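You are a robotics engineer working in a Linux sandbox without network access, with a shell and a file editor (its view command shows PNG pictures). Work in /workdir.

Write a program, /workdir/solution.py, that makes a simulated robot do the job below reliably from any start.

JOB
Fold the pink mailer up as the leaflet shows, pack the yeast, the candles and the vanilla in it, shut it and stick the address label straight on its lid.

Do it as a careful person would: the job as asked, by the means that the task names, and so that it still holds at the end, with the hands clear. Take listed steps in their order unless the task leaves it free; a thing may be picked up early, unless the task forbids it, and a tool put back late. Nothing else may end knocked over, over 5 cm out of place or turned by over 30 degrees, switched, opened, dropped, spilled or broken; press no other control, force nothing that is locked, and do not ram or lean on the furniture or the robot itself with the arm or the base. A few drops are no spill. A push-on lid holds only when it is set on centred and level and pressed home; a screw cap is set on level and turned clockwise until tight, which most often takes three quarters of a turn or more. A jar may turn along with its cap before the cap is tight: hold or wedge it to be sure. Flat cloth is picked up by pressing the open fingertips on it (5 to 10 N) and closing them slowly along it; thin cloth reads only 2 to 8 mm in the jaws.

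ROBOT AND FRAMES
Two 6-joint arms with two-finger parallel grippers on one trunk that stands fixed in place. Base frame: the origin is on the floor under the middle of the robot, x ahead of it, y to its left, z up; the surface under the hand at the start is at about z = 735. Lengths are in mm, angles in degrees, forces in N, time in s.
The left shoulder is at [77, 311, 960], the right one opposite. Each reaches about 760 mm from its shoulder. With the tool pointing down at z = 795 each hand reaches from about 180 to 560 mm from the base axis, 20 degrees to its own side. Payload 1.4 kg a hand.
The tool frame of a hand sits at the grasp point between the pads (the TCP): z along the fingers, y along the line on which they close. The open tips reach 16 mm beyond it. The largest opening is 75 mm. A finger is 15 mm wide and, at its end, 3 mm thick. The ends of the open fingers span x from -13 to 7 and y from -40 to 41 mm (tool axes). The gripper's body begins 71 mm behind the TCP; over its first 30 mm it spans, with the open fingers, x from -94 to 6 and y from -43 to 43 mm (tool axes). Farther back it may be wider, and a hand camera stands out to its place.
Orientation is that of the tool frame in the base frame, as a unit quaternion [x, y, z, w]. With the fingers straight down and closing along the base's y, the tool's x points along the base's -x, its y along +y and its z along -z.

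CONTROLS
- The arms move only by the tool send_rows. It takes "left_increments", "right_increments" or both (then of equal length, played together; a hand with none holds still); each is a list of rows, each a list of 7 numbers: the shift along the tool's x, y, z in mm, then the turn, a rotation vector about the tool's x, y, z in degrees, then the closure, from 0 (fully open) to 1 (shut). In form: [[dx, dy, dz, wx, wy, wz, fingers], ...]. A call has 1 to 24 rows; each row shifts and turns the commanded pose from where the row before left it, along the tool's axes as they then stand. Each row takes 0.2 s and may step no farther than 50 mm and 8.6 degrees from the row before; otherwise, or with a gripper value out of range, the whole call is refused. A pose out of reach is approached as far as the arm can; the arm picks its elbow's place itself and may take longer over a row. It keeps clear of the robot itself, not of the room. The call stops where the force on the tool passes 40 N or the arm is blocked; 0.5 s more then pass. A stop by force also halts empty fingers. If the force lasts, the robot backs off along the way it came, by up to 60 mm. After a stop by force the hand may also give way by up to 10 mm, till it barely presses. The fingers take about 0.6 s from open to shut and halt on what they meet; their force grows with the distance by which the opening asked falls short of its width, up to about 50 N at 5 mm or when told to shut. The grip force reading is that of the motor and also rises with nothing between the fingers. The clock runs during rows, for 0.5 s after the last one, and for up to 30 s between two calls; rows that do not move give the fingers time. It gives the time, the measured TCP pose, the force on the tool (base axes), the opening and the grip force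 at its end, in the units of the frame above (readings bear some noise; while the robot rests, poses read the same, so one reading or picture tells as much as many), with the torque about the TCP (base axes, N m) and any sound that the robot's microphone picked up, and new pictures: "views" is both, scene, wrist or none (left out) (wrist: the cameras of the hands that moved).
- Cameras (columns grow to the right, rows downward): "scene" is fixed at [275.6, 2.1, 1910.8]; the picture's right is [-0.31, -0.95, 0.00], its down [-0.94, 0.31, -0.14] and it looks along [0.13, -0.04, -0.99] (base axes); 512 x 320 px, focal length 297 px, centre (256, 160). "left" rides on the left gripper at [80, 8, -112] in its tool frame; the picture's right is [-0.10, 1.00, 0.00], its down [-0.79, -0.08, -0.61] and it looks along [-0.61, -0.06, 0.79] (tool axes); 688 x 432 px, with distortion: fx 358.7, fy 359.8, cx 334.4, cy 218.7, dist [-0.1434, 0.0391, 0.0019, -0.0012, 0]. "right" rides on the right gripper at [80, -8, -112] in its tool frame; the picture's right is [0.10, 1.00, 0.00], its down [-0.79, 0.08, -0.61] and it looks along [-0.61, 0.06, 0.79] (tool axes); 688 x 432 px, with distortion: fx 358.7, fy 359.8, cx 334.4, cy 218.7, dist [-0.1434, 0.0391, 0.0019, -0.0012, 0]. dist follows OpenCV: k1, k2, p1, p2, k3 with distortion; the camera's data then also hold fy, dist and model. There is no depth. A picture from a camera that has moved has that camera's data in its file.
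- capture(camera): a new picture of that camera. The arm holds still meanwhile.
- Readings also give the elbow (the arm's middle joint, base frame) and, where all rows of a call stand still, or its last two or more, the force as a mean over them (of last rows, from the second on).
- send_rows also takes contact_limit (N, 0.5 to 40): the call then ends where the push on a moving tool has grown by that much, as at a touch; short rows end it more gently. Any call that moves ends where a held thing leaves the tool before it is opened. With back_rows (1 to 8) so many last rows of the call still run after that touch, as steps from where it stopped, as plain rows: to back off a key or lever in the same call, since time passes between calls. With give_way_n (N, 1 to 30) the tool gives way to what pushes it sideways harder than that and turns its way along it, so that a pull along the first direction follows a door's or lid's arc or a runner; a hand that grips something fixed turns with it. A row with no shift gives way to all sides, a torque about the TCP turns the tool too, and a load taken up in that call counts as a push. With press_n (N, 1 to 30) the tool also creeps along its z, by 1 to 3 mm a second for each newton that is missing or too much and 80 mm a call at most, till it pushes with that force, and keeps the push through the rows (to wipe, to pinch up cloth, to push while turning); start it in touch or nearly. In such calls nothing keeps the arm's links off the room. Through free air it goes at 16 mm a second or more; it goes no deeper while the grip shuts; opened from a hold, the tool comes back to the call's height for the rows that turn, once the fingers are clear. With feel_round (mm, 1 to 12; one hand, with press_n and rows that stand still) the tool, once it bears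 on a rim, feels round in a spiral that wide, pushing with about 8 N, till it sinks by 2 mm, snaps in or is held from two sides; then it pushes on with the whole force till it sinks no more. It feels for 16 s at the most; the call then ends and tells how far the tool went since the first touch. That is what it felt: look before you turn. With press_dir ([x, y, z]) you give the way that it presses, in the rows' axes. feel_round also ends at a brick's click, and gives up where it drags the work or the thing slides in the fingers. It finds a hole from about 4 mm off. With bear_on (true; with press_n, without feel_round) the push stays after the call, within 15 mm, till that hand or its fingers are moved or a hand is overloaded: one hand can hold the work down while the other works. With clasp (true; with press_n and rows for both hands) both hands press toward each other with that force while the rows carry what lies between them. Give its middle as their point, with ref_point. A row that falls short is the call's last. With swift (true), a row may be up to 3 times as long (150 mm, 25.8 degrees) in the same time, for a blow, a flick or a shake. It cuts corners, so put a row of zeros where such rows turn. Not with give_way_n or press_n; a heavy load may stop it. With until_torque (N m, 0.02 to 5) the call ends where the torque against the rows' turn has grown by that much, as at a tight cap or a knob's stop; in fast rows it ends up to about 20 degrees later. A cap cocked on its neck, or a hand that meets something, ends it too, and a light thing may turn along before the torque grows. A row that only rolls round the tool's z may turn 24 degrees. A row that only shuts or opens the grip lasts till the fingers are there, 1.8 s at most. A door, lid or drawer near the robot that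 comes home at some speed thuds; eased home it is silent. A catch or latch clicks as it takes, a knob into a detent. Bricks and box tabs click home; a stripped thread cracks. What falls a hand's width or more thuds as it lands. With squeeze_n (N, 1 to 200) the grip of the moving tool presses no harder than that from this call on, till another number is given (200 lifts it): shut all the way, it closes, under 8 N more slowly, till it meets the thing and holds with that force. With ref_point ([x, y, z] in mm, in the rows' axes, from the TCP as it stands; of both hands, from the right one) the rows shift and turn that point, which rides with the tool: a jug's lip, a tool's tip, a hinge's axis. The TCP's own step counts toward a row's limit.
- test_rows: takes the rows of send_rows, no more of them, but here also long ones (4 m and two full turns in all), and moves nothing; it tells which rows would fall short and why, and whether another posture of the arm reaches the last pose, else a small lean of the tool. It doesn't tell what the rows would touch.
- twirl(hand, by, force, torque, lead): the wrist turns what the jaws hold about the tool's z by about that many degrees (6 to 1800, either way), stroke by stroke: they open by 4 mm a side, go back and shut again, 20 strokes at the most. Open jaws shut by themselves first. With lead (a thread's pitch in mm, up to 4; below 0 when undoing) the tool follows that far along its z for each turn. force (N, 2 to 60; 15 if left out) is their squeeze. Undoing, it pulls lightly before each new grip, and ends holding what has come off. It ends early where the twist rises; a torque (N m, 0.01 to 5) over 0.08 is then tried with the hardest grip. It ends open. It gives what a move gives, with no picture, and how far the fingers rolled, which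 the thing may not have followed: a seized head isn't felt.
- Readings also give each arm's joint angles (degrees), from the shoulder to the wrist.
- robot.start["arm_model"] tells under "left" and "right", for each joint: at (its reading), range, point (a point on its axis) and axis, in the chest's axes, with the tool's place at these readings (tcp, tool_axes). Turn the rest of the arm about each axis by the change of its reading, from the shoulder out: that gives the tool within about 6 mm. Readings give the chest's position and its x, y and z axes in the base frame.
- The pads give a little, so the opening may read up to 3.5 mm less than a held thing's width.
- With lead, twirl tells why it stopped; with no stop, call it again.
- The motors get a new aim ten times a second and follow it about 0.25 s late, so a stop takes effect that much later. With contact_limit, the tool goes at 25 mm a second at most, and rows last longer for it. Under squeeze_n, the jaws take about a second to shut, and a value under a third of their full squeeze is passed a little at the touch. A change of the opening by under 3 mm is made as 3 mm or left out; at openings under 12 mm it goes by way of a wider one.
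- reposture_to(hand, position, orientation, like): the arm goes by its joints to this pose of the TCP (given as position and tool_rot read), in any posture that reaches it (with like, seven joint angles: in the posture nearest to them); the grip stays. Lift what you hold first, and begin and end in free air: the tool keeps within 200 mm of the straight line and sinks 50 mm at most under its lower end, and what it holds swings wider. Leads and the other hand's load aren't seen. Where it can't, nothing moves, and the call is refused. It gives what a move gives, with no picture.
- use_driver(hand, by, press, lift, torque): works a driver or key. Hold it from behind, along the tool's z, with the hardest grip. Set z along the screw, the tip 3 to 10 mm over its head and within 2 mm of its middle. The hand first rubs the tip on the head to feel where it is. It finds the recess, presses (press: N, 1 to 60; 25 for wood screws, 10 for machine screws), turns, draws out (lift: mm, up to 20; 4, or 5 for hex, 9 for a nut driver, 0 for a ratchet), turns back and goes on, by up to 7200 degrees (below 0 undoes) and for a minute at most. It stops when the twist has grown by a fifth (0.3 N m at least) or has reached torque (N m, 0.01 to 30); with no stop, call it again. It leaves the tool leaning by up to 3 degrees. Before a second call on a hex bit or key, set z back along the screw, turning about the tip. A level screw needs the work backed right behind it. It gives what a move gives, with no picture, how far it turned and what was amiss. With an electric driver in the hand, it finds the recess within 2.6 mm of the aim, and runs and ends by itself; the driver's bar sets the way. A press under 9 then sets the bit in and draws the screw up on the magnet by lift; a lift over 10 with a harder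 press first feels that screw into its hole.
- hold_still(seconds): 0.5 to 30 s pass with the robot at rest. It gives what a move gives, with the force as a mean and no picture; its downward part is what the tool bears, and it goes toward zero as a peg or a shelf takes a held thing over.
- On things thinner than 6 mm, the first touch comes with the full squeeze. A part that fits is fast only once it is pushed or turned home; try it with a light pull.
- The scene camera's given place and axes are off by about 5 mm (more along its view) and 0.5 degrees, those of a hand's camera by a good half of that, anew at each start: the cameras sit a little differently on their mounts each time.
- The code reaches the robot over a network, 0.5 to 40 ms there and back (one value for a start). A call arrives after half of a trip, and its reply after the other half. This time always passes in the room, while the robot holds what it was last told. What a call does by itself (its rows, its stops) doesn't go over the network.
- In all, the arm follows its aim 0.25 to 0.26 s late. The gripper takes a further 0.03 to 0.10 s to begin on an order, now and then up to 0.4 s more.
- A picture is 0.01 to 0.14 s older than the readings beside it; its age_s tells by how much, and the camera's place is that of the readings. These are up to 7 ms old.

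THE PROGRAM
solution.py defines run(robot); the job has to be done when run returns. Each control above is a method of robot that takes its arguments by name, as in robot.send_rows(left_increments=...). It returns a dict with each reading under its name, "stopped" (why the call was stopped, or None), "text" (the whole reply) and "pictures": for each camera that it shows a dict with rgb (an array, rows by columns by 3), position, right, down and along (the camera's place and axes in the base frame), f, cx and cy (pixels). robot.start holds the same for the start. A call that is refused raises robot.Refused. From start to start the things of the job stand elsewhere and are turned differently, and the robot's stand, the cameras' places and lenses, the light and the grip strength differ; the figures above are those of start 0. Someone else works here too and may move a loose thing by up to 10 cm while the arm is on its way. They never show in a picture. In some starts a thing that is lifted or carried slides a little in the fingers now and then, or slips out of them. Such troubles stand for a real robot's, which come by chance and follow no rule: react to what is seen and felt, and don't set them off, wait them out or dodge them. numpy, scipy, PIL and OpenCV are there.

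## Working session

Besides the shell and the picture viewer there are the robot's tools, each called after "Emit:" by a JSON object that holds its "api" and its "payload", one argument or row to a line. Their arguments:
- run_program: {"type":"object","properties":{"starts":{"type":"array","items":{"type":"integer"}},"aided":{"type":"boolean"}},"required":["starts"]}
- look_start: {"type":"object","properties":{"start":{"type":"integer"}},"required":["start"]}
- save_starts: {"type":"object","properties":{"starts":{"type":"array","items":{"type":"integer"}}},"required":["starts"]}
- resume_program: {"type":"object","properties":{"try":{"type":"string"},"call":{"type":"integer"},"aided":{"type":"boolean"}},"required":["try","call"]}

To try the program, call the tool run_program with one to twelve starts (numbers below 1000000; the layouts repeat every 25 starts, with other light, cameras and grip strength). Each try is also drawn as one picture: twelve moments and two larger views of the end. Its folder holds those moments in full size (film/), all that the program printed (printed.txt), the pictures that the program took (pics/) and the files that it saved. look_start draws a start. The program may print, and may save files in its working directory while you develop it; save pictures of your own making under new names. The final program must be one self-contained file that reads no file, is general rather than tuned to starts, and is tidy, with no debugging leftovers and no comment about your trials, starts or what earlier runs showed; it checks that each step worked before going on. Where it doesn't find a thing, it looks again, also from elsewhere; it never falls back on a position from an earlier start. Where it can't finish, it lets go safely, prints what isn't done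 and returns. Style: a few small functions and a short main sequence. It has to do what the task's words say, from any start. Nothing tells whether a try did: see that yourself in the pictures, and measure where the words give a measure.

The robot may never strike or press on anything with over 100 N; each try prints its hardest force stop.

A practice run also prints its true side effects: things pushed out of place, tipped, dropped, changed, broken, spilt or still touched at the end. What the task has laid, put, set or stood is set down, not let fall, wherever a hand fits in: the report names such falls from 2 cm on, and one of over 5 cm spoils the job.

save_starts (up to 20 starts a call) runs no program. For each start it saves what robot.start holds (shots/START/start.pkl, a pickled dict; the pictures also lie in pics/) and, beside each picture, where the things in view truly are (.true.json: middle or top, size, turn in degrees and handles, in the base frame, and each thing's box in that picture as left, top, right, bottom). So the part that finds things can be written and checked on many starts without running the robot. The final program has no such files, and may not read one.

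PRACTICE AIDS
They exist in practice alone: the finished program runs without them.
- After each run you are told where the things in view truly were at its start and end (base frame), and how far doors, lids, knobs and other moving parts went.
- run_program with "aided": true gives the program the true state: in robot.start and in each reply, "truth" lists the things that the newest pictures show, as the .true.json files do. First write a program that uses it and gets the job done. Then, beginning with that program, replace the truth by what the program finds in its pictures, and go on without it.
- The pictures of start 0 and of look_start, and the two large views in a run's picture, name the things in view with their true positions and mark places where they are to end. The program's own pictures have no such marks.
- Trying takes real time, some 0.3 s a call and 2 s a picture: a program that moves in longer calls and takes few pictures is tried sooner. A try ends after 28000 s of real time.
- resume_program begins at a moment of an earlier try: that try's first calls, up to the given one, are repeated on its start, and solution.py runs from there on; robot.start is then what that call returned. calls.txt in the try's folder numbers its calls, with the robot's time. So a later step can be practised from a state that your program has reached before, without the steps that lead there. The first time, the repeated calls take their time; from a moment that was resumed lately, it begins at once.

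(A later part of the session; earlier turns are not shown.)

```bash
cd /workdir; cat src/e_pack.py src/f_lid.py src/g_label.py dev/devtools.py
```

```text
def take(bot, arm, carton, R, spot, width):
    """Grip a carton gently across its short side and lift it a little."""
    at = vec(spot, 0, 7)
    arm.use()
    bot.travel(arm, carton(at + 90 * Z, R), grip=1 - min(75, width + 20) / 75)
    bot.land(arm, carton(at, R), 30 * Z)
    bot.jaws(arm, 0, rows=6, squeeze_n=8)
    bot.go(arm, carton(at + 12 * Z, R), step=6)
    return abs(arm.width - width) < 6


def put(bot, arm, pose, back):
    """Set down what the hand holds, coming from pose + back, and leave the same way."""
    bot.go(arm, Pose(pose.p + back, pose.R))
    arm.sync()
    bot.go(arm, Pose(pose.p + 10 * unit(back), pose.R), step=20)
    arm.sync()
    bot.go(arm, pose, step=4)
    show(bot, arm, Place(0, 0, 0), 'put')
    bot.jaws(arm, arm.width + 7, squeeze_n=200)
    bot.go(arm, Pose(pose.p + 20 * unit(back), pose.R), step=8)
    bot.go(arm, Pose(pose.p + back, pose.R))


def stow(bot, arm, box, y, width, tilt):
    """Put the carton in the hand into the box, leaning away from the side wall by tilt degrees."""
    lean = turn(X, tilt)
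    edge = vec(0, np.sign(tilt) * width / 2, 0)
    pose = box(vec(3, y, CARD) - edge + lean @ (edge + 7 * Z), lean @ hand(180, -35, 0))
    back = box.axes @ lean @ Z * 100
    rise(bot, arm, 110)
    bot.travel(arm, Pose(pose.p + back, pose.R))
    put(bot, arm, pose, back)


UPRIGHT = {"back": 90}


def clamp(bot, arm, box):
    """Hold the box down by its front wall."""
    side, R, at = box.toward(arm), hand(90, 0, 48), vec(-61.5, 45, 46)
    arm.use()
    bot.travel(arm, side(at + 80 * Z, R), grip=0.4)
    bot.land(arm, side(at, R), 35 * Z)
    bot.jaws(arm, 0, rows=5, squeeze_n=40)
    bot.go(arm, side(at, R, -16 * Z), step=5)
    show(bot, arm, side, 'clamped')


def bend_flap(bot, arm, box):
    """Grip the tuck flap by its corner and turn it forward while the lid leans back."""
    side = box.toward(arm)

    def at(flap, lid, out=0, pull=0):
        R, t = lift({**UPRIGHT, "lid": lid, "flap": flap}, "flap")
        along = turn(Z, 245) @ X
        return side(R @ (vec(286, 58, CARD / 2) - out * along) + t, R @ frame(along, -X), pull * turn(Y, -lid) @ X)

    arm.use()
    bot.travel(arm, at(0, 0, 70), grip=0.2)
    bot.land(arm, at(0, 0), at(0, 0, 25).p - at(0, 0).p)
    bot.jaws(arm, 0, rows=6, squeeze_n=25)
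    show(bot, arm, side, 'gripped')
    for flap in (30, 60, 90, 110, 122):
        bot.follow(arm, at(flap, -0.36 * flap, pull=3))
        show(bot, arm, side, 'flap %d' % flap)
    bot.wait(3)
    arm.bias *= 0
    bot.go(arm, at(96, -24), step=8)
    bot.jaws(arm, 30, squeeze_n=200)
    bot.go(arm, at(96, -24, 60), step=15)
    show(bot, arm, side, 'flap left')


def fold_wing(bot, arm, box):
    """Push a wing round with one finger, then squeeze it toward the lid."""
    side = box.toward(arm)
    folds = {**UPRIGHT, "lid": -9}
    lid, t = lift(folds, "lid")

    def at(angle, opening, push=0, out=0):
        R, t = lift({**folds, ("wing", 1): angle}, ("wing", 1))
        tool = hand(258, np.interp(angle, (0, 110), (-8, 5)), 44)
        across = tool[:, 1] * np.sign(tool[0, 1])
        return side(R @ vec(178, 130 + out, -3) + t + across * opening / 2, tool, push * R[:, 2])

    arm.use()
    bot.travel(arm, at(-22, 62, out=60), grip=1 - 62 / 75)
    arm.sync()
    for angle, push in ((-22, 0), (0, 1), (25, 3), (50, 3), (75, 3), (95, 3), (115, 3), (135, 3)):
        bot.follow(arm, at(angle, 62, push))
        show(bot, arm, side, 'wing %d' % angle, at(angle, 62, push))
    shut = side(lid @ vec(178, 40, 8) + t, hand(261, 6, 44))
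    arm.bias *= 0.5
    bot.go(arm, shut, step=5, grip=1 - 15 / 75, squeeze_n=25)
    bot.wait(3)
    show(bot, arm, side, 'pinched')
    arm.bias *= 0
    bot.go(arm, at(110, 62), step=8, grip=1 - 62 / 75, squeeze_n=200)
    bot.go(arm, Pose(arm.aim.p + side.axes @ vec(0, 90, 20), arm.aim.R), step=15)
    show(bot, arm, side, 'wing left')


def shut_lid(bot, arm, box):
    """Straddle the lid's front edge, so that one finger tucks the flap in while the other brings the lid down."""
    side = box.toward(arm)

    def move(lid, tip, finger, opening, push):
        tool = turn(Y, np.interp(lid, (-8, 20, 64, 72, 90), (-4, 0, -28, -12, -8))) @ hand(90, 0, np.interp(lid, (0, 64), (45, 36)))
        across = tool[:, 1] * np.sign(tool[0, 1])
        if opening is None:
            R, t = lift({**UPRIGHT, "lid": lid}, "lid")
            opening = (t - tip) @ R[:, 2] / (across @ R[:, 2])
        return side(tip - finger * across * opening / 2, tool, push), 1 - opening / 75

    def on_flap(lid, flap, opening=None):
        R, t = lift({**UPRIGHT, "lid": lid, "flap": flap}, "flap")
        push = (flap - 60) / 14 * R[:, 2] if opening else vec(np.interp(lid, (-2, 10, 45), (0, -1.5, 0)), 0, np.interp(lid, (20, 64), (-4, -2.5)))
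        return move(lid, R @ vec(288, 25, 0) + t, -1, opening, push)

    def on_lid(lid, opening, push):
        R, t = lift({**UPRIGHT, "lid": lid}, "lid")
        return move(lid, R @ vec(208, 25, 0) + t, 1, opening, push * R[:, 2])

    def follow(*steps):
        for pose, grip in steps:
            bot.go(arm, pose, step=6, grip=grip, squeeze_n=15)
            show(bot, arm, side, 'w %.0f' % (75 - 75 * grip), pose)
            arm.sync()

    arm.use((4, 0, 0))
    (p, R, _), grip = on_flap(-8, 60, 62)
    bot.travel(arm, Pose(p + side.axes @ vec(0, 110, 25), R), grip)
    bot.go(arm, Pose(p + 25 * Z, R))
    arm.sync()
    follow(on_flap(-8, 60, 62), on_flap(-6, 88, 62), on_flap(-4, 108, 56))
    follow(*[on_flap(lid, np.interp(lid, (22, 55), (110, 120))) for lid in (-2, 10, 22, 34, 45, 55, 64)])
    follow(on_lid(70, 62, 3), on_lid(78, 75, 4), on_lid(86, 75, 5))
    for push in (8, 16):
        bot.go(arm, on_lid(92, 75, push)[0], step=4)
        show(bot, arm, side, 'push %d' % push)
    bot.wait(5)
    rise(bot, arm)
    show(bot, arm, side, 'left')


PINCH = hand(90, -45, 0)


def swing_box(bot, arm, box):
    """Push the shut box round by one corner, to where the label hand can meet it square."""
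    R = hand(90, -30, 25)
    side = box.toward(arm)
    arm.use()
    bot.travel(arm, side((-90, 82, 130), R), grip=1)
    bot.go(arm, side((-90, 82, 40), R))
    bot.go(arm, side((25, 82, 40), R), step=9)
    bot.go(arm, side((5, 82, 50), R))
    rise(bot, arm)


def peeled(place, length, height):
    """The hand's pose when that much of the label hangs free between the fingertips and a surface."""
    return place((-28 + 0.29 * length, 0, height + 0.71 * length), PINCH)


def take_label(bot, arm, label):
    """Pinch the label's free end and peel it off the feeder."""
    arm.use()
    p, R, _ = pose = peeled(label, 0, 75)
    back = label.axes @ vec(-30, 0, 0)
    bot.travel(arm, Pose(p + back + 70 * Z, R), grip=1 - 30 / 75)
    bot.go(arm, Pose(p + back, R))
    arm.sync()
    bot.go(arm, pose, step=8)
    arm.sync()
    bot.go(arm, pose)
    lab(bot, arm, label, 'at')
    bot.jaws(arm, 0, rows=6, squeeze_n=30)
    lab(bot, arm, label, 'shut')
    for s in (25, 50, 75, 110):
        bot.go(arm, peeled(label, s, 75), step=5)
        lab(bot, arm, label, 'peel %d' % s)


def stick_label(bot, arm, helper, spot):
    """Lay the label on the lid from its far end, have the helper pin it there, and draw the fingers off it."""
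    bot.travel(arm, peeled(spot, 105, 72))
    arm.sync()
    bot.follow(arm, peeled(spot, 82, 72))
    for s in (60, 40, 18):
        bot.go(arm, peeled(spot, s, 72), step=5)
        lab(bot, arm, spot, 'lay %d' % s)
    R = hand(170, -5, 35)
    helper.use()
    bot.travel(helper, spot((28, 0, 150), R), grip=1)
    bot.land(helper, spot((28, 0, 90), R))
    bot.go(helper, spot((28, 0, 72), R), spot((28, 0, 72), R, -8 * Z), step=5)
    lab(bot, helper, spot, 'pinned')
    bot.jaws(arm, 20, squeeze_n=200)
    lab(bot, arm, spot, 'open')
    p, R, _ = arm.aim
    for back in (12, 25, 50):
        bot.go(arm, Pose(p + spot.axes @ vec(-back, 0, back * 0.3), R), step=5)
        lab(bot, arm, spot, 'back %d' % back)
    rise(bot, arm)
    lab(bot, arm, spot, 'off')


np.set_printoptions(precision=1, suppress=True, linewidth=200)
import pickle
CAL={17:([0.64, -1.38, 0.35, 2.76, 1.33, 1.82, 13.4, 0.74, -2.9, -1.93, -1.04, 6.13, -0.33, 0.16, -0.17],[0.01, -0.99, 0.49, -0.9, 1.29, 0.34, -1.77, 3.43, 1.72, -2.59, -0.48, 4.91, 0.05, 0.04, -0.02])}
SHORT={'pink mailer '+k:v for k,v in {'left inner wall':'Li','left wall top':'Lt','left outer wall':'Lo','right inner wall':'Ri','right wall top':'Rt','right outer wall':'Ro','front wall':'F','back wall':'B','left front ear':'eLF','right front ear':'eRF','left back ear':'eLB','right back ear':'eRB','lid':'lid','left lid wing':'wL','right lid wing':'wR','tuck flap':'flap'}.items()}
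QUIET=[]
def tr(reply):
    o=[]
    for t in reply.get('truth') or []:
        if 'now' in t and abs(t['now'])>1.9 and not(QUIET and 86<t['now']<94 and ('wall' in t['name'] or 'ear' in t['name'])): o.append('%s=%.0f'%(SHORT.get(t['name'],t['name']),t['now']))
        elif t['name']=='pink mailer': o.insert(0,'M%d,%d,%d y%.0f t%s'%(*t['centre'],t['yaw']+90,t['tilt']))
    return ' '.join(o[:1]+sorted(o[1:]))
_print=print
def print(*a):
    with open('log.txt','a') as f: _print(*a,file=f)
def show(b,arm,F,tag='',aim=None):
    snd=[l for l in b.last['text'].split('\n') if 'sound' in l or 'click' in l]
    i=lambda v:','.join('%.0f'%x for x in v)
    print('#%d'%b.calls,tag,arm.name[0],'tip',i(F.local(arm.pose.p)),'err',i(F.local(arm.pose.p)-F.local((aim or arm.aim).p)),'F',i(F.axes.T@arm.force),'w',arm.width,tr(b.last),*snd)
BOT=[]
KEEP=('q_aim','push','bias','lag','grip','point','cal')
def mail(b):
    T={t['name']:vec(*t['centre'],t.get('yaw',0)) for t in b.last['truth'] if 'centre' in t}
    if 'pink mailer' in T: t=T['pink mailer']; return Place(*t[:2],t[3]+90)
    l,r=T['pink mailer left wall top'],T['pink mailer right wall top']; return Place(*(l+r)[:2]/2,math.degrees(math.atan2(r[0]-l[0],l[1]-r[1])))
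def devbot(robot,start,resume=None):
    class Shim: pass
    s=Shim(); s.start=pickle.load(open('/workdir/shots/%d/start.pkl'%start,'rb'))
    b=Bot(s); b.left.cal,b.right.cal=map(np.array,CAL[start]); b.note({**robot.start,'text':''})
    states={}; b.calls=0
    if resume:
        states=pickle.load(open('/workdir/runs/%s/state.pkl'%resume,'rb')); t=robot.start['time_s']
        k=min(states,key=lambda k:abs(k-t)); print('resume',t,k); b.calls=states[k][2]
        for a,d in zip(b.arms,states[k]): a.__dict__.update({k:np.copy(v)[()] for k,v in d.items()}); a.grip=float(a.grip); a.sent=a.tcp(d['q_sent']) if 'q_sent' in d else Pose(d['sp'],d['sR'])
        states={j:v for j,v in states.items() if j<=k}
    class Count:
        def __getattr__(s,n):
            b.calls+=1; return getattr(robot,n)
    b.robot=Count(); note=b.note
    def rec(r):
        note(r)
        for l in r['text'].split('\n'):
            if l and not l.startswith(('left','right','time_s','chest','truth','stops so')): print('   TEXT',l[:200])
        states[r['time_s']]=[{'sp':a.sent.p,'sR':a.sent.R,**{k:np.copy(getattr(a,k))[()] for k in KEEP}} for a in b.arms]+[b.calls,r.get('truth')]; pickle.dump(states,open('state.pkl','wb'))
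    b.note=rec; BOT.append(b)
    return b
def ang(b,n):
    v=[t['now'] for t in b.last['truth'] if SHORT.get(t['name'])==n]
    return v[0] if v else None
def tab(b,arm,tag):
    a,t,i=[ang(b,arm.name[0].upper()+k) for k in'oti']
    if None in(a,t,i): return print(tag,'?',a,t,i)
    r=np.radians(np.cumsum([a,t,i])); y=98.5+np.cos(r)@[69,7,68.5]; z=np.sin(r)@[69,7,68.5]
    m=[t for t in b.last['truth'] if t['name']=='pink mailer'][0]
    print('#%d'%b.calls,tag,'w',arm.width,'g',b.last.get(arm.name+'_grasp_force'),'F',arm.force,'at',mail(b).toward(arm).local(arm.pose.p),a,t,i,'tab %.2f %.2f'%(y,z),m['centre'],m['tilt'])
def thing(b,n): return [t for t in b.last['truth'] if t['name']==n][0]
def inbox(b):
    M=mail(b); print('box',M.origin,M.heading,*['%s %s y%.0f t%s'%(t['name'],M.local(vec(*t['centre'])),(t['yaw']-M.heading)%180,t['tilt']) for t in b.last['truth'] if t['name'] in('yeast','candles','vanilla')])
def lab(b,arm,P,tag,cam=None):
    t=[t for t in b.last['truth'] if t['name']=='address label']; t=t[0] if t else None
    print('#%d'%b.calls,tag,'tip',P.local(arm.pose.p),'F',arm.force,'w',arm.width,*([P.local(vec(*t['centre'])),'yaw',(t['yaw']+90-P.heading+180)%360-180,'tilt',t['tilt'],t['size'],t['foot_top_z']] if t else []))
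def place(b,n):
    t=thing(b,n); return Place(*t['centre'][:2],t['yaw']+90)
```

```bash
cd /workdir; cat dev/calfit.py dev/ba2.py dev/e2.py dev/dv.py dev/dry.py dev/geo.py; cat tmp/top.py tmp/tab.py
```

```text
import sys,pickle; sys.path.insert(0,'/workdir/dev')
from kin import *; from dv import *
from scipy.ndimage import map_coordinates
from scipy.optimize import least_squares
half=[(-130.5,12),(-130.5,95),(-128,97),(-126,127),(-112,152.5),(-66,152.5),(-63,152.5),(-63,167),(-58.5,167),(-55.5,241),(55.5,241),(58.5,167),(63,167),(63,152.5),(66,152.5),(112,152.5),(126,127),(128,97),(131,93),(138,108.5),(147,120),(156,129),(183,146.5),(221,146.5),(241.5,88),(248,87.5),(250,82.3),(290,82.3),(304,76.5),(310.5,62)]
poly=np.array(half+[(x,-y) for x,y in half[::-1]])
def samples(poly,step=6):
    P=[];T=[]
    for a,b in zip(poly,np.roll(poly,-1,0)):
        L=np.linalg.norm(b-a)
        if L<13 or (abs(a[0]+130.5)<1 and a[1]*b[1]<0): continue
        n=int(L/step)
        for s in (np.arange(n)+1)/(n+1): P.append(a+(b-a)*s); T.append((b-a)/L)
    P=np.array(P);T=np.array(T); N=np.stack([-T[:,1],T[:,0]],1)
    return np.c_[P,np.zeros(len(P))],np.c_[N,np.zeros(len(P))]
SP,SN=samples(poly)
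def pinkness(rgb):
    r=cv2.GaussianBlur(rgb.astype('f4'),(0,0),0.7); return (r[...,0]+r[...,2]-2*r[...,1])/(r.sum(2)+60), r.max(2)
def moved(c,d,piv):
    c=dict(c); R=rot(d[3:]/300); c['position']=piv+R@(c['position']-piv)+d[:3]
    for k in('right','down','along'): c[k]=R@c[k]
    return c
def fit(c,P,N,piv):
    m,br=pinkness(c['rgb']); d=np.zeros(6)
    for rng_,sc in [(40,14),(30,8),(20,4),(10,2),(5,1),(4,.7),(4,.7)]:
        cc=moved(c,d,piv); uv=proj(cc,P); n=proj(cc,P+N)-uv
        t=proj(cc,P+np.cross(N,[0,0,1]))-uv; t/=np.linalg.norm(t,axis=1)[:,None]; n-=t*(n*t).sum(1)[:,None]; n/=np.linalg.norm(n,axis=1)[:,None]
        V=P-cc['position']; ok=(V@cc['along']>0.62*np.linalg.norm(V,axis=1))&(uv>3).all(1)&(uv<np.array(m.shape[::-1])-4).all(1)
        s=np.arange(-rng_-4,rng_+4.1,0.5); G=uv[:,None]+n[:,None]*s[None,:,None]
        M=map_coordinates(m,[G[...,1],G[...,0]],order=1,mode='nearest'); B=map_coordinates(br,[G[...,1],G[...,0]],order=1,mode='constant')
        g=(M[:,6:-10]-M[:,10:-6])*(B[:,16:]>90)*(B[:,:-16]>90)*(M[:,:-16]-M[:,16:]>0.06); s=s[8:-8]
        k=(g*np.exp(-.5*(s/rng_)**2)).argmax(1); i=np.arange(len(k)); ok&=(g[i,k]>0.04)&(k>0)&(k<len(s)-1)
        w=np.maximum(g-0.5*g[i,k][:,None],0)*(abs(s[None]-s[k][:,None])<2.1); off=(w*s).sum(1)/(w.sum(1)+1e-9)
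        Q=(uv+n*off[:,None])[ok]
        f=lambda d:((proj(moved(c,d,piv),P[ok])-Q)*n[ok]).sum(1)
        for _ in range(4):
            r=f(d); Jm=np.stack([(f(d+e*.1)-r)*10 for e in np.eye(6)],1); W=1/(1+(r/sc)**2)/sc**2
            H=Jm.T@(Jm*W[:,None]); pr=np.diag(1/np.r_[6,6,6,18,18,18]**2)*(1 if sc<3 else 4)
            d=d-np.linalg.solve(H+pr,Jm.T@(W*r)+pr@d)
    r=f(d); return d,(abs(r)<1).sum(),ok.sum(),np.sqrt(np.diag(np.linalg.inv(H+pr))),(np.nonzero(ok)[0],Q,n[ok],{k:v for k,v in c.items() if k!="rgb"})
if __name__=='__main__':
    run=sys.argv[1]; st,log=pickle.load(open(f'runs/{run}/cal.pkl','rb')); m=[t for t in st['truth'] if t['name']=='pink mailer'][0]
    R=rz(m['yaw']+90); P=SP@R.T+np.r_[m['centre'][:2],738]; N=SN@R.T; out=[]; ims=[]
    for h,p,Rc,r in log:
        c=r['pictures'][h]; pm=np.array(r[h+'_position']); d,ni,no,sd,H=fit(c,P,N,pm)
        Rm=Rot.from_quat(r[h+'_tool_rot']).as_matrix(); q=np.array(r[h+'_joint angles'])[J]
        ch=Chain(st['arm_model'][h]); pf,Rf=ch.fk(q)[:2]
        print(h[0],q.round(0),'dp',d[:3],'drot',np.degrees(d[3:]/300),'tool',Rm.T@np.degrees(d[3:]/300),ni,no,'sd %.1f'%sd[:3].max(),'fk %.1f'%np.linalg.norm(pf-pm))
        out.append((h,q,pm,Rm,d,H,ni,no))
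        im=c['rgb'][:,:,::-1].copy()
        for u in proj(moved(c,d,pm),P): 
            if abs(u).max()<2000: cv2.circle(im,tuple(np.int32(u+.5)),2,(255,0,0),-1)
        ims.append(cv2.resize(im,None,fx=.4,fy=.4,interpolation=cv2.INTER_AREA))
    pickle.dump((st["arm_model"],out,m),open(f'tmp/{run}.fit','wb'))
    cv2.imwrite('tmp/a.png',np.vstack([np.hstack(ims[i*6:i*6+6]) for i in (0,1,4,5)]))
import sys,pickle; sys.path.insert(0,'/workdir/dev'); sys.path.insert(0,'/workdir/src')
from calfit import SP,proj,rz
from a_core import *
from scipy.optimize import least_squares
np.set_printoptions(precision=2,suppress=True,linewidth=200)
def tip(g,uv):
    u,v=np.int32(uv); w=cv2.resize(g[v-22:v+26,u-24:u+24],None,fx=4,fy=4,interpolation=cv2.INTER_CUBIC)
    lo,hi=np.percentile(w,3),np.median(w[:40])
    if hi<2*lo+20: return [np.nan]*2
    n,lab=cv2.connectedComponents((w<(lo+hi)/2).astype('u1')); k=np.bincount(lab[-1][lab[-1]>0]).argmax()
    vv,uu=np.nonzero(lab==k); top=np.sort(vv)[12]
    return np.array([uu[vv<top+12].mean()+.5,top+.5])/4-.5+[u-24,v-22]
TP=np.array([[6,38.5,16],[6,-38.5,16.]])
for run in('005_start17','005_start1'):
    st,log=pickle.load(open(f'runs/{run}/cal.pkl','rb')); am,out,m=pickle.load(open(f'tmp/{run}.fit','rb'))
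    P=SP@rz(m['yaw']+90).T+np.r_[m['centre'][:2],738]
    for h in('left','right'):
        a=Arm(h,st); D=[o for o in out if o[0]==h and o[6]>50]; c0=st['pictures'][h]
        def cam(p,R,x):
            A=R@rot(np.radians(x[12:15]))@a.mount[1]; return dict(c0,position=p+R@(a.mount[0]+x[9:12]),right=A[:,0],down=A[:,1],along=A[:,2])
        uv=proj(cam(np.zeros(3),np.eye(3),np.zeros(15)),TP)
        T=np.array([[tip(l[3]['pictures'][h]['rgb'].astype('f4').max(2),u) for u in uv] for l in log if l[0]==h]); tm=np.nanmedian(T,0)
        sd=np.r_[[3]*6,[10]*3,[2]*3,[.3]*3]; S=[a.sag(o[1]) for o in D]
        def res(x):
            r=[]
            for o,s in zip(D,S):
                p,R=a.true_pose(o[1],x,s); p=p+o[2]-a.chain(o[1])[0]; idx,Q,n,_=o[5]
                r.append(((proj(cam(p,R,x),P[idx])-Q)*n).sum(1)/8)
            return np.r_[np.concatenate(r),(proj(cam(np.zeros(3),np.eye(3),x),TP)-tm).ravel()/.7,x/sd]
        s=least_squares(res,np.zeros(15),x_scale=sd); r=res(s.x)
        print(run,h,list(map(float,s.x.round(2))),'mad',8*1.48*np.median(abs(r[:-19])),'tipres',r[-19:-15]*.7,'tipsd',np.nanstd(T,0).ravel(),(tm-uv).ravel())
import pickle
def run(robot):
    last=robot.start; log=[]
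    rng=np.random.default_rng(1)
    c=[t for t in last['truth'] if t['name']=='pink mailer'][0]['centre']
    def go(h,p,R,views='none'):
        nonlocal last
        p0=np.array(last[h+'_position']); R0=Rot.from_quat(last[h+'_tool_rot']).as_matrix()
        rv=rvec(R0.T@R); n=max(1,math.ceil(np.linalg.norm(p-p0)/40),math.ceil(np.degrees(np.linalg.norm(rv))/8))
        rows=[[*map(float,(R0@rot(rv*i/n)).T@(p-p0)/n),*map(float,np.degrees(rv)/n),0.] for i in range(n)]+[[0]*7]*2
        for i in range(0,len(rows),24): last=robot.send_rows(**{h+'_increments':rows[i:i+24]},views=views if i+24>=len(rows) else 'none')
    for h,sg in(('left',1),('right',-1)):
        go(h,np.array([300,sg*450,950.]),DOWN)
    for h,sg in(('left',1),('right',-1)):
        ch=Chain(robot.start['arm_model'][h]); n=0
        while n<22:
            p=np.array([c[0]+rng.uniform(-130,130),c[1]+rng.uniform(-130,130)+sg*50,rng.uniform(820,950)])
            R=rz(rng.uniform(-120,120))@rx(rng.uniform(-35,35))@ry(rng.uniform(-25,35))@DOWN
            q,e=ch.ik(p,R,margin=6)
            cam=p+R@[80,0,-112]; d=R@unit([-.3,0,.95]); hit=cam+d*(738-cam[2])/d[2]
            if e>1 or np.linalg.norm(hit[:2]-c[:2]-[40,0])>90: continue
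            p0=np.array(last[h+'_position']); R0=Rot.from_quat(last[h+'_tool_rot']).as_matrix(); rv=rvec(R0.T@R)
            q=np.array(last[h+'_joint angles'])[J]; ok=True
            for s in np.linspace(0,1,8):
                q,e=ch.ik(p0+(p-p0)*s,R0@rot(rv*s),q); ok&=e<1
            if not ok: continue
            go(h,p,R,'wrist'); n+=1
            log.append((h,p,R,{k:v for k,v in last.items() if k!='truth'}))
        go(h,np.array([300,sg*450,950.]),DOWN)
    pickle.dump((dict(robot.start),log),open('cal.pkl','wb'))
import cv2,numpy as np,json
def load(path):
    c=json.load(open(path+'.json')); c={k:(np.array(v) if isinstance(v,list) else v) for k,v in c.items()}
    c['rgb']=cv2.imread(path+'.png')[:,:,::-1].copy(); return c
def truth(i):
    T={}
    for c in ['scene','right','left']:
        for t in json.load(open(f'/workdir/shots/{i}/pics/000_{c}.true.json'))['things']: T[t['name']]=t
    return T
def proj(c,P):
    P=P-c['position']; z=P@c['along']; x=P@c['right']/z; y=P@c['down']/z
    if 'dist' in c:
        k1,k2,p1,p2,k3=c['dist']; r=x*x+y*y; s=1+k1*r+k2*r*r
        x,y=x*s+2*p1*x*y+p2*(r+2*x*x), y*s+p1*(r+2*y*y)+2*p2*x*y
    return np.stack([c['cx']+c['f']*x,c['cy']+c.get('fy',c['f'])*y],-1)
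"""dry run of solution.py: python3 dev/dry.py RUN CALL [x y heading]"""
import sys,pickle,os,re,numpy as np
os.makedirs('/workdir/tmp/dry',exist_ok=True); os.chdir('/workdir/tmp/dry'); open('log.txt','w').close()
G={}; exec(compile(open('/workdir/solution.py').read(),'solution.py','exec'),G)
run,call=sys.argv[1],int(sys.argv[2]); start=int(run.split('start')[1])
st=pickle.load(open('/workdir/shots/%d/start.pkl'%start,'rb'))
states=pickle.load(open('/workdir/runs/%s/state.pkl'%run,'rb')) if call else {}
t0=[k for k in states if states[k][2]==call][0] if call else 0.
truth=[dict(name='pink mailer',centre=[float(sys.argv[3]),float(sys.argv[4]),736],yaw=float(sys.argv[5])-90,tilt=0)] if len(sys.argv)>3 else states[t0][3]
arms=[G['Arm'](n,st) for n in('left','right')]; low={}
class Fake:
    class Refused(Exception): pass
    t=t0
    def reply(s,qs,grips):
        r=dict(time_s=s.t,stopped=None,text='',truth=truth,pictures={})
        for a,q,g in zip(arms,qs,grips):
            p,R=a.chain(q)[:2]; k=a.name+'_'
            r.update({k+'joint angles':list(np.insert(q,2,0)),k+'tool_rot':G['Rotation'].from_matrix(R).as_quat(),k+'position':p-R@G['TIP'],k+'wrist_force':[0,0,0],k+'gripper_width':round(max(2.5,75*(1-g)),1)})
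        return r
    def step(s,dt):
        s.t+=dt; b=G['BOT'][0]; return s.reply([a.q_aim for a in b.arms],[a.grip for a in b.arms])
    def send_rows(s,**k): return s.step(.5+.2*len(k.get('left_increments') or k['right_increments']))
    def capture(s,camera): return s.step(0.1)
    def hold_still(s,seconds): return s.step(seconds)
f=Fake(); f.start=f.reply([d['q_aim'] for d in states[t0][:2]],[0,0]) if call else {**st,'truth':truth}
G['run'](f); print('dry ok, t=%.0f calls %d'%(f.t,G['BOT'][0].calls))
import sys,pickle
exec(open('/workdir/src/a_core.py').read()+open('/workdir/src/b_blank.py').read())
np.set_printoptions(precision=1,suppress=True,linewidth=200)
ST=pickle.load(open('/workdir/shots/17/start.pkl','rb'))
ARMS={1:Arm('left',ST),-1:Arm('right',ST)}
def cloud(w,side=1):
    P=[]
    for z in np.r_[0,2,5,np.arange(9,73,5)]:
        xs=np.interp(z,(0,21,44,57,63),(-6,-25,-50,-70,-96)); t=np.interp(z,(0,20,40,60),(3,8,17,26))
        for x in np.linspace(6,xs,int((6-xs)/9)+2):
            for s in(1,-1): P+=[(x,s*w/2,-z),(x,s*(w/2+t),-z)]
    n=len(P)
    for x in np.linspace(-90,6,9):
        for y in np.linspace(-45,45,8): P+=[(x,y,-74),(x,y,-95)]
    for z in range(100,230,12):
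        for a in np.arange(12)*np.pi/6: P.append((-44+30*np.cos(a),30*np.sin(a),-z))
    for x in range(-10,70,8): P+=[(x,8*side+d,-135+e) for d,e in((7,0),(-7,0),(0,7),(0,-7))]
    for d in np.random.RandomState(0).randn(40,3): P.append(vec(82,8*side,-130)+16*unit(d))
    return np.array(P)-[2,0,0]
_C={}
def handpts(pose,w,side=1):
    if (w,side) not in _C: _C[w,side]=cloud(w,side)
    return pose.p+_C[w,side]@pose.R.T
SPH=np.array([unit(d) for d in np.random.RandomState(1).randn(24,3)])
def armpts(arm,q):
    p,R,pts,ax=arm.chain(q); w=p+R@vec(-46,0,-245)
    C=[(w,38),((w+pts[3])/2,38)]+[(pts[3]+(pts[2]-pts[3])*s,40) for s in np.linspace(0,1,7)]
    return np.vstack([c+r*SPH for c,r in C])
def pdist(P,folds,name):
    R,t=lift(folds,name); L=(P-t)@R; O=np.array(PANELS[name][3]); A=O; B=np.roll(O,-1,0); E=B-A
    D=L[:,None,:2]-A[None]; s=np.clip((D*E).sum(2)/(E*E).sum(1),0,1); d=np.linalg.norm(D-s[...,None]*E,axis=2).min(1)
    cr=E[:,0]*D[...,1]-E[:,1]*D[...,0]; inside=(cr<=0).all(1)|(cr>=0).all(1)
    return np.hypot(np.where(inside,0,d),np.maximum(abs(L[:,2]-1.5)-1.5,0))
def ik(side,pose):
    arm=ARMS[side]; best=None
    for seed in(vec(side*20,20,85,70,90,0),vec(side*20,20,85,20,90,90),vec(side*20,20,85,20,90,-90)):
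        q,m=arm.solve(pose,seed)
        if best is None or m<best[1]: best=q,m
        if m<1: break
    q,m=best; marg=np.minimum(q-arm.limits[:,0],arm.limits[:,1]-q)
    return q,m,marg
def report(tag,side,p,R,w,folds,base=(420,-30),skip=(),other=None,show=True,tipfree=10):
    """p,R in the mirrored frame of the arm `side`; folds are given for side=+1 as the working side"""
    pose=Pose(vec(*p),R); P=handpts(pose,w); pl=Place(*base,0,side); q,m,marg=ik(side,pl(p,R))
    P=np.vstack([P,pl.local(armpts(ARMS[side],q))]); far=np.linalg.norm((P-pose.p)[:,None]-np.outer([w/2,-w/2],R[:,1]),axis=2).min(1)>tipfree
    d={n:pdist(P[far],folds,n).min() for n in PANELS if n not in skip}; d['table']=P[far,2].min()
    if other is not None:
        from scipy.spatial import cKDTree
        d['other']=cKDTree(other).query(P)[0].min()
    near=sorted(d.items(),key=lambda kv:kv[1])[:3]; wr=pl(p,R).p+pl(p,R).R@vec(-46,0,-245)
    if show: print(tag,'miss %.0f'%m,'q',q.round().astype(int),'marg %d@%d'%(marg.min(),marg.argmin()),'wrist',wr.round().astype(int),' '.join('%s:%.0f'%(k if isinstance(k,str) else k[0]+'+-'[k[1]<0],v) for k,v in near))
    return m,marg,d,P
def grip(folds,name,spot,az,cam,tilt=0):
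    """tip at flat spot, fingers pointing along flat azimuth az, camera 90*cam further"""
    z=turn(Z,az)@X; R0=frame(z,turn(Z,90*cam)@z); R,t=lift(folds,name); return R@vec(*spot,1.5)+t,R@R0@turn(X,tilt)
def az(a): return (math.cos(math.radians(a)),math.sin(math.radians(a)))
def clear(p,R,w,folds,names,tipfree=12,tip=0):
    P=handpts(Pose(vec(*p),R),w); P=P[np.linalg.norm(P-p-tip*R[:,1],axis=1)>tipfree]
    return [pdist(P,folds,n).min() for n in names]+[P[:,2].min()]
def contact(folds,name,spot,off=5):
    R,t=lift(folds,name); return R@vec(*spot,1.5-off)+t, R@Z
def feasible(p,R,bases):
    worst=99
    for side,b in bases:
        q,m,marg=ik(side,Place(*b,0,side)(p,R)); worst=min(worst,marg.min() if m<1 else -m)
    return worst
def touch(folds,name,spot,R,w=0,tip=0):
    """tip position at which the hand just touches the panel's outer face; also the flat contact point"""
    Rp,t=lift(folds,name); p=Rp@vec(*spot,0)+t; L=(handpts(Pose(p-tip*R[:,1],R),w)-t)@Rp
    O=np.array(PANELS[name][3]); E=np.roll(O,-1,0)-O; D=L[:,None,:2]-O[None]; cr=E[:,0]*D[...,1]-E[:,1]*D[...,0]
    ins=(cr<=0).all(1)|(cr>=0).all(1); k=np.nonzero(ins)[0][L[ins,2].argmax()]
    return p-Rp[:,2]*L[k,2],L[k],Rp[:,2]
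def along(name,folds,keys,angles,side_bases,w=0,other=None,extra=None):
    K=np.array(keys,float)
    for e in angles:
        u,v,a,lx,ly=[np.interp(e,K[:,0],K[:,i]) for i in range(1,6)]
        f={**folds,(extra or name):e}; R=hand(a,lx,ly); p,c,n=touch(f,name,(u,v),R,w); Rp,t=lift(f,name); off=-((p-t)@Rp)[2]
        s,b=side_bases[0]
        report('%3d off %.0f p%s c%s ik%d'%(e,off,p.round().astype(int),c.round().astype(int),feasible(p,R,side_bases)),s,p,R,w,f,b,skip=[name],other=other)
BOTH=[(1,(430,-30)),(-1,(430,-30))]
import sys,pickle,numpy as np,cv2,json
ims=[]
for s in map(int,sys.argv[1:]):
    st=pickle.load(open(f'shots/{s}/start.pkl','rb')); p=st['pictures']['scene']
    xs=np.arange(1000,100,-4.); ys=np.arange(750,-850,-4.)
    P=np.stack(np.broadcast_arrays(xs[:,None],ys[None],735.),-1)-np.array(p['position'])
    z=P@np.array(p['along']); u=p['cx']+p['f']*(P@np.array(p['right']))/z; v=p['cy']+p['f']*(P@np.array(p['down']))/z
    im=cv2.remap(np.asarray(p['rgb'])[...,::-1].copy(),u.astype('f4'),v.astype('f4'),cv2.INTER_LINEAR)
    for x in(300,500,700): cv2.line(im,(0,(1000-x)//4),(399,(1000-x)//4),(0,255,0) if x==700 else (0,120,0),1)
    cv2.line(im,(187,0),(187,224),(0,120,0),1)
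    cv2.putText(im,str(s),(3,15),0,.6,(0,255,255),2); ims.append(im)
while len(ims)%4: ims.append(ims[0]*0)
cv2.imwrite('tmp/a.png',np.vstack([np.hstack(ims[i:i+4]) for i in range(0,len(ims),4)]))
import json,pickle,sys,glob,os
for i in sorted(int(os.path.basename(p)) for p in glob.glob('shots/*')):
    T={}
    for c in ['scene','right','left']:
        for t in json.load(open(f'shots/{i}/pics/000_{c}.true.json'))['things']: T[t['name']]=t
    s=pickle.load(open(f'shots/{i}/start.pkl','rb'))
    def f(n):
        t=T.get(n)
        if not t: return 'none'
        return '(%d,%d,%d y%d %s)'%(*t['centre'],t['yaw'],'x'.join('%d'%v for v in t['size']))
    print(i,f('pink mailer'),'Y',f('yeast'),'C',f('candles'),'V',f('vanilla'),'L',f('address label'), T['pink mailer inside']['size'])
    other=[n for n in T if not n.startswith('pink') and n not in('yeast','candles','vanilla','address label')]
    if other: print(other)
```

```bash
cd /workdir; for i in 6 7 8 9 10 11 12 13 14 15 16 17 18 19 20; do echo "## e$i"; cat dev/e$i.py; done; cat mk.sh pics.sh last.sh
```

```text
## e6
def mail(b):
    t=[t for t in b.last['truth'] if t['name']=='pink mailer'][0]; return Fr(t['centre'],t['yaw']+90)
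def run(robot):
    b=Bot(robot); L,R=b.arms; L.cal,R.cal=map(np.array,CAL[17]); F=mail(b)
    probe(b)
    T=turn(Z,-60)@DOWN
    b.go(L,F((40,60,140),T),F((40,60,15),T),grip=0.2)
    b.go(L,F((40,60,3),T),F((40,60,3),T,(0,0,-5)),step=5); show(b,L,F)
    b.go(L,F((20,60,3),T,(-2,0,-5)),step=5); show(b,L,F)
    b.go(L,F((20,60,3),T,(0,0,-12)),step=5); show(b,L,F)
    F=mail(b)
    T=turn(Y,-10)@turn(Z,90)@DOWN; R.point=vec(0,37.5,0); print(T[:,1],T[:,2])
    b.go(R,F((-142,-60,150),T),F((-142,-60,10),T),grip=0); b.settle(R,F((-142,-60,5),T)); show(b,R,F)
    b.go(R,F((-142,-60,-4),T),F((-131,-60,-4),T,(2,0,0)),step=4); show(b,R,F)
    def P(a,r,f=0,T=T):
        a=math.radians(a); d=vec(-math.cos(a),0,math.sin(a)); return F(vec(-61.5,-60,0)+r*d,T,-d*f)
    b.go(R,P(5,69,3),P(15,67,3),P(30,62,1),P(45,55),step=4); show(b,R,F)
    for a in(45,60,75,90,105,120,140):
        b.go(R,*[P(x,55) for x in range(a-30,a+1,10)],step=8); show(b,R,F,a)
        b.note(robot.hold_still(seconds=1)); show(b,R,F,a)
        b.go(R,*[P(x,55) for x in range(a,max(10,a-60),-10)],step=8); show(b,R,F,'back')
    b.note(robot.hold_still(seconds=10)); show(b,R,F)
    b.note(robot.hold_still(seconds=30)); show(b,R,F)
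    robot.capture(camera='right')

import re
def probe(b):
    R=b.right
    for name,T in (('down',DOWN),('z90',turn(Z,90)@DOWN),('z-90',turn(Z,-90)@DOWN),('z140',turn(Z,140)@DOWN),('t30',turn(Y,-30)@DOWN),('t30z90',turn(Y,-30)@turn(Z,90)@DOWN),('t60z90',turn(Y,-60)@turn(Z,90)@DOWN)):
        out=[]
        for y in(-50,-200):
          for z in(735,810):
            p0,R0=R.reading.p-R.reading.R@TIP,R.reading.R; p1=vec(400,y,z)-T@TIP
            rows=[[*map(float,R0.T@(p1-p0)),*map(float,np.degrees(rotvec(R0.T@T))),0.]]+[[*map(float,T.T@vec(-12,0,0)),0,0,0,0.]]*23
            r=b.robot.test_rows(right_increments=rows)
            m=re.search(r'row (\d+): ([^;]*)',r['text'])
            out.append('y%d z%d: %s'%(y,z,'%d %s'%(400-12*(int(m[1])-2),m[2][-12:]) if m else 'ok'))
        print(name,out)
    print(r['text'][:600])
## e7
def run(robot):
    b=devbot(robot,17); L,R=b.arms; F=mail(b)
    T0=turn(Z,90)@DOWN; T=turn(Y,-2.5)@T0; R.point=vec(0,-37.5,0); y=-40; x=-57
    b.go(R,F((x,y,150),T),F((x,y,15),T),grip=0); show(b,R,F)
    for i in range(3):
        R.sync(); b.go(R,F((x,y,10-2*i),T),step=8); show(b,R,F); print(R.q-R.q_aim,R.lag,R.bias)
    b.go(R,F((x,y,3),T),F((x,y,3),T,(0,0,-25)),step=4); show(b,R,F)
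    R.grip=1; b.play({R:[R.aim]*8},squeeze_n=14); show(b,R,F)
    w=R.width; a=R.aim; R.point=vec(0,-w/2,0); x=F.tip(R.aim)[0]
    for a in(3,8,12,16,20,25,30,36):
        b.go(R,F((x,y,3),turn(Y,a)@T0,(0,0,-25)),step=3); show(b,R,F,a)
        if R.width<55: break
    robot.capture(camera='right')
    R.grip=0; b.play({R:[R.aim]*4}); show(b,R,F)
    b.go(R,F((x+10,y,80),turn(Y,15)@T0),step=10); show(b,R,F)
    for s in(1,10): b.note(robot.hold_still(seconds=s)); show(b,R,F)
## e8
def ang(b,n): return [t for t in b.last['truth'] if t['name']=='pink mailer '+n][0]['now']
def run(robot):
    b=devbot(robot,17,'016_start17'); L,R=b.arms; F=mail(b)
    H=turn(X,-40)@DOWN
    b.go(L,F((0,5,15),H),F((50,25,15),H),F((50,25,0),H),F((50,25,0),H,(0,0,-25)),step=8)
    T0=turn(Z,90)@DOWN; T=turn(Y,-25)@turn(X,25)@T0; y=-60
    b.go(R,F((-125,y,100),T)); R.point=np.zeros(3); b.go(R,F((-125,y,100),T),grip=1); b.go(R,F((-105,y,35),T))
    def P(a,f,off=4):
        t=math.radians(a); n=vec(math.sin(t),0,math.cos(t)); d=vec(-math.cos(t),0,math.sin(t))
        return F(vec(-61.5,y,1.5)+48*d-n*off,turn(Y,-25*min(1,max(0,(150-a)/60)))@turn(X,25)@T0,n*f)
    for top,wait in((135,0),(150,0),(165,0),(175,0),(175,30)):
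        b.go(R,*[P(a,min(4,(a-60)*.08)) for a in range(65,111,5)],step=8)
        for a in [*range(120,top,15),top]: R.sync(); b.go(R,P(a,4),step=6)
        show(b,R,F,top)
        if wait: b.note(robot.hold_still(seconds=wait)); show(b,R,F,'held')
        R.bias*=0
        b.go(R,*[P(a,max(0,(a-90)*.04),4+max(0,100-a)*.2) for a in range(top,64,-5)],step=8); print('back',tr(b.last))
        b.note(robot.hold_still(seconds=5)); print('rest',tr(b.last))
## e9
def run(robot):
    b=devbot(robot,17); L,R=b.arms
    for arm in (L,R):
        crease(b,arm,mail(b).toward(arm),(0,174),(0,1),67,hand((-1,0),(-15,0)),42)
        if arm is L: park(b,L)
    crease(b,R,mail(b).toward(R),(61.5,112),(1,0),65.5,hand((0,1),(0,15)),52)
    park(b,R)
    hold(b,L,mail(b),(5,10),hand((0,1),(-20,15)))
    raise_back(b,mail(b),ang(b,'B'),90,2)
## e10
def pinch_test(bot, arm, side, hinge, out, length, R, angle, squeeze, press, gap=3, dip=5):
    out = vec(*out, 0)
    axis, press = np.cross(out, Z), -press * Z
    inner = -arm.side * np.sign(R[:, 1] @ out)
    opening = min(75, length + 3 + gap)
    pivot, level = vec(*hinge, CARD) + out * (length + gap - opening - 3), turn(axis, -dip) @ R
    arm.use(inner * (opening / 2 + 3))
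    bot.go(arm, side(pivot + 100 * Z, level), grip=1 - opening / 75)
    bot.land(arm, side(pivot + 10 * Z, level))
    bot.go(arm, side(pivot, level), side(pivot, level, press), step=4)
    show(bot, arm, side, 'down')
    bot.jaws(arm, length - 9, rows=5, squeeze_n=10)
    show(bot, arm, side, 'sq %.0f' % bot.last[arm.name + '_grasp_force'])
    arm.use(inner * (arm.width / 2 + 4.5))
    pivot[:2] = side.local(arm.aim.p)[:2]
    bot.go(arm, side(pivot, turn(axis,2)@R, press), step=3)
    show(bot, arm, side, '0')
    bot.jaws(arm, length - 9, rows=3, squeeze_n=squeeze)
    show(bot, arm, side, 'sq %.0f' % bot.last[arm.name + '_grasp_force'])
    for a in np.linspace(0, angle, 5)[1:]:
        rolled = turn(axis, a) @ R
        bot.go(arm, side(pivot, rolled, press), step=4)
        show(bot, arm, side, '%d g%.0f' % (a, bot.last[arm.name + '_grasp_force']))
    bot.wait(2)
    show(bot, arm, side, 'rolled')
    bot.go(arm, side(pivot + 3 * Z, rolled), step=5)
    bot.go(arm, side(pivot + 3 * Z - 25 * rolled[:, 2], rolled), step=8, grip=1 - min(75, length + 5) / 75, squeeze_n=200)
    bot.go(arm, side(pivot + 110 * Z, R))
    show(bot, arm, side, 'left')

def run(robot):
    b=devbot(robot,17,resume='020_start17'); L,R=b.arms
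    pinch_test(b,R,mail(b).toward(R),(61.5,114),(1,0),65.5,hand((0,1),(0,0)),52,20,23,dip=2.5)
    if (ang(b,'B') or 0)<6: return
    park(b,R)
    hold(b,L,mail(b),(5,10),hand((0,1),(-20,15)))
    raise_back(b,mail(b),ang(b,'B'),90,2)
## e11
def run(robot):
    b=devbot(robot,17); L,R=b.arms
    out=[]
    b.go(R,Pose(vec(400,-170,1000),hand((0,-1),(0,-52))),grip=0)
    for cam,g in(((-1,0),0),((0,1),0),((0,1),1)):
        b.go(L,Pose(vec(400,90,900),hand(cam)),grip=g); b.wait(.5)
        pic=robot.capture(camera='right')['pictures']['right']
        p,Rr,_=R.pose; c=R.cal
        out.append((pic,L.pose.p,L.pose.R,p,Rr,R.mount,c))
    pickle.dump(out,open('hand.pkl','wb'))
## e12
def run(robot):
    b=devbot(robot,17,resume='027_start17'); L,R=b.arms
    M=mail(b)
    stroke(b,R,M,'back',{},40,136,vec(3,40,0)); b.wait(5); relax(b,R,M,'back',{},136,vec(0,60,20))
    rise(b,L,200); rise(b,R,200)
    hold(b,R,mail(b),(0,10),hand(90,0,30),height=170)
    F={'back':78,'front':78}; M=mail(b)
    stroke(b,L,M,'back ear',F,-15,145,vec(5,45,35)); b.wait(4); relax(b,L,M,'back ear',F,145,vec(0,30,40)); rise(b,L)
    M=mail(b)
    stroke(b,L,M,'front ear',F,-15,145,vec(-10,0,20)); b.wait(4); relax(b,L,M,'front ear',F,145,vec(0,10,40)); rise(b,L)
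## e13
import re
def run(robot):
    b=devbot(robot,17); L,R=b.arms
    def rowsto(poses):
        a=Pose(R.reading.p-R.reading.R@TIP,R.reading.R); out=[]
        for c in poses:
            c=Pose(c.p-c.R@TIP,c.R); out.append([*map(float,a.R.T@(c.p-a.p)),*map(float,np.degrees(rotvec(a.R.T@c.R))),0]); a=c
        return out
    first=True
    for z in(690,740,800,900):
      for Rr in((90,0,0),(90,0,20),(90,-20,25),(180,-25,0),(180,-45,0)):
        o=[]
        for y in(-250,-100,0,100):
            s=Place(0,0,0,-1); xs=np.arange(420,185,-10)
            r=robot.test_rows(right_increments=rowsto([s((x,-y,z-TABLE),hand(*Rr)) for x in xs]))
            t=r['text']
            if first and 'short' in t: print(t[:600]); first=False
            m=re.findall(r'row (\d+): ([^;]*);',t)
            m=[(int(i),w) for i,w in m if int(i)>1]
            o.append('%d%s'%(xs[m[0][0]-1],'B' if 'body' in m[0][1] else m[0][1][:14]) if m else '-')
        print(z,Rr,*o)
## e14
def run(robot):
    b=devbot(robot,17,resume='038_start17'); L,R=b.arms
    M=mail(b)
    stroke(b,R,M,'back',{},32,136,vec(0,40,0)); b.wait(5); relax(b,R,M,'back',{},136,vec(0,60,20))
    F={'back':69}
    for a,h in((L,R),(R,L)):
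        rise(b,L,200); rise(b,R,200); b.travel(a,Pose(vec(400,a.side*260,930),DOWN))
        hold(b,h,mail(b),(0,22),hand(90,0,30),height=170); M=mail(b)
        stroke(b,a,M,'back ear',F,-15,157,vec(5,45,35)); b.wait(4); relax(b,a,M,'back ear',F,157,vec(0,30,40)); rise(b,a)
    anchor(b,R,mail(b),66); rise(b,L)
    turn_ear(b,L,mail(b))
    M=mail(b)
    if not stroke(b,L,M,'side',{},14,240,vec(0,25,0)): return
    P=stroke_pose(M,'side',{},262)[0]; b.go(L,P,P,P,P,P,step=4,grip=1,squeeze_n=25); show(b,L,M,'pinch')
    b.jaws(L,0,squeeze_n=45); show(b,L,M,'pinch')
    b.wait(2); show(b,L,M,'pinch')
    L.bias*=0
    b.jaws(L,40,squeeze_n=200); show(b,L,M,'open'); b.wait(2); show(b,L,M,'open')
## e15
def run(robot):
    b=devbot(robot,17,resume='055_start17'); L,R=b.arms
    R.rebase()
    M=mail(b)
    b.go(L,M((-42,95.3,17),hand(180,-45,0),(0,0,-12))); L.sync(); tab(b,L,'held')
    let_go(b,R); show(b,R,M,'off')
    turn_ear(b,R,mail(b))
    fold_side(b,R,mail(b))
    let_go(b,R); let_go(b,L); show(b,R,M,'off')
    b.travel(L,Pose(M.world([-20,60,200]),hand(180,0,0))); robot.capture(camera='left')
## e16
def run(robot):
    b=devbot(robot,17); L,R=b.arms
    M=mail(b)
    def s(t): print(t,b.last['stopped'],'R',R.force,R.pose.p,'L',L.force,L.pose.p)
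    hold(b,R,M,(0,22),hand(90,0,30),force=14); s('hold')
    b.travel(L,Pose(vec(330,330,800),DOWN)); s('moved')
    b.jaws(L,0,squeeze_n=20); s('jaws')
    b.wait(20); s('wait')
    robot.capture(camera='scene'); b.wait(1); s('capture')
    try: b.go(L,Pose(vec(330,330,700),DOWN),step=8,contact_limit=5)
    except Failed as e: print(e)
    s('contact')
    b.wait(1); s('after')
    b.go(L,Pose(vec(330,330,800),DOWN)); s('up')
    rise(b,R); s('rose'); print(R.aim.p)
## e17
def run(robot):
    b=devbot(robot,17,resume='061_start17'); L,R=b.arms; QUIET.append(1)
    side=mail(b)
    def at(flap, lid, out=0, pull=0):
        R, t = lift({**UPRIGHT, "lid": lid, "flap": flap}, "flap")
        along = turn(Z, 245) @ X
        return side(R @ (vec(286, 58, CARD / 2) - out * along) + t, R @ frame(along, -X), pull * turn(Y, -lid) @ X)
    L.bias*=0
    b.go(L,at(96,-24),step=8); show(b,L,side); b.jaws(L,30,squeeze_n=200); b.go(L,at(96,-24,60),step=15); show(b,L,side)
    pinch_flap(b,L,mail(b)); b.wait(3); show(b,L,side,'end'); b.wait(20); show(b,L,side,'end')
## e18
def run(robot):
    b=devbot(robot,17,resume='065_start17'); L,R=b.arms; QUIET.append(1)
    M=mail(b)
    fold_wing(b,R,mail(b))
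    let_go(b,L,45,50); show(b,R,M,'off')
    b.travel(L,Pose(vec(330,300,950),hand(180,-20,0)))
    b.travel(R,M.toward(R)((20,190,230),hand(170,-30,35)))
    shut_lid(b,R,mail(b))
## e19
def run(robot):
    b=devbot(robot,17,resume='069_start17'); L,R=b.arms; QUIET.append(1)
    M=mail(b)
    let_go(b,L,45,50); b.travel(L,M.toward(L)((-60,250,200),hand(150,-30,35)))
    shut_lid(b,R,mail(b))
    b.wait(20); show(b,R,mail(b),'end')
## e20
def run(robot):
    b=devbot(robot,17,resume='073_start17'); L,R=b.arms; QUIET.append(1)
    M=mail(b); T=Place(*M.world((0,-20,0))[:2],M.heading)
    stick_label(b,R,L,T)
    b.robot.capture(camera='left')
    rise(b,L); b.wait(5); lab(b,L,T,'free')
    b.travel(L,Pose(T.world((0,70,100)),turn(Z,T.heading)@hand(90,0,35)),grip=0); b.robot.capture(camera='left'); lab(b,L,T,'free')
cat src/a_core.py src/b_blank.py src/d_fold.py src/e_pack.py src/f_lid.py src/g_label.py dev/devtools.py dev/$1.py > solution.py
#!/bin/sh
# last N program pictures of the newest run -> tmp/a.png
python3 - "$(./last.sh)" "$1" <<'P'
import glob,cv2,numpy as np,sys
f=sorted(glob.glob(sys.argv[1]+'/pics/*.png'))[-int(sys.argv[2]):]; print([x.split('/')[-1] for x in f])
I=[cv2.resize(cv2.imread(x),(688,432)) for x in f]
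if len(I)%2: I.append(I[0]*0)
cv2.imwrite('tmp/a.png',np.vstack([np.hstack(I[i:i+2]) for i in range(0,len(I),2)]))
P
#!/bin/bash
ls -dt /workdir/runs/*/ | head -1
```

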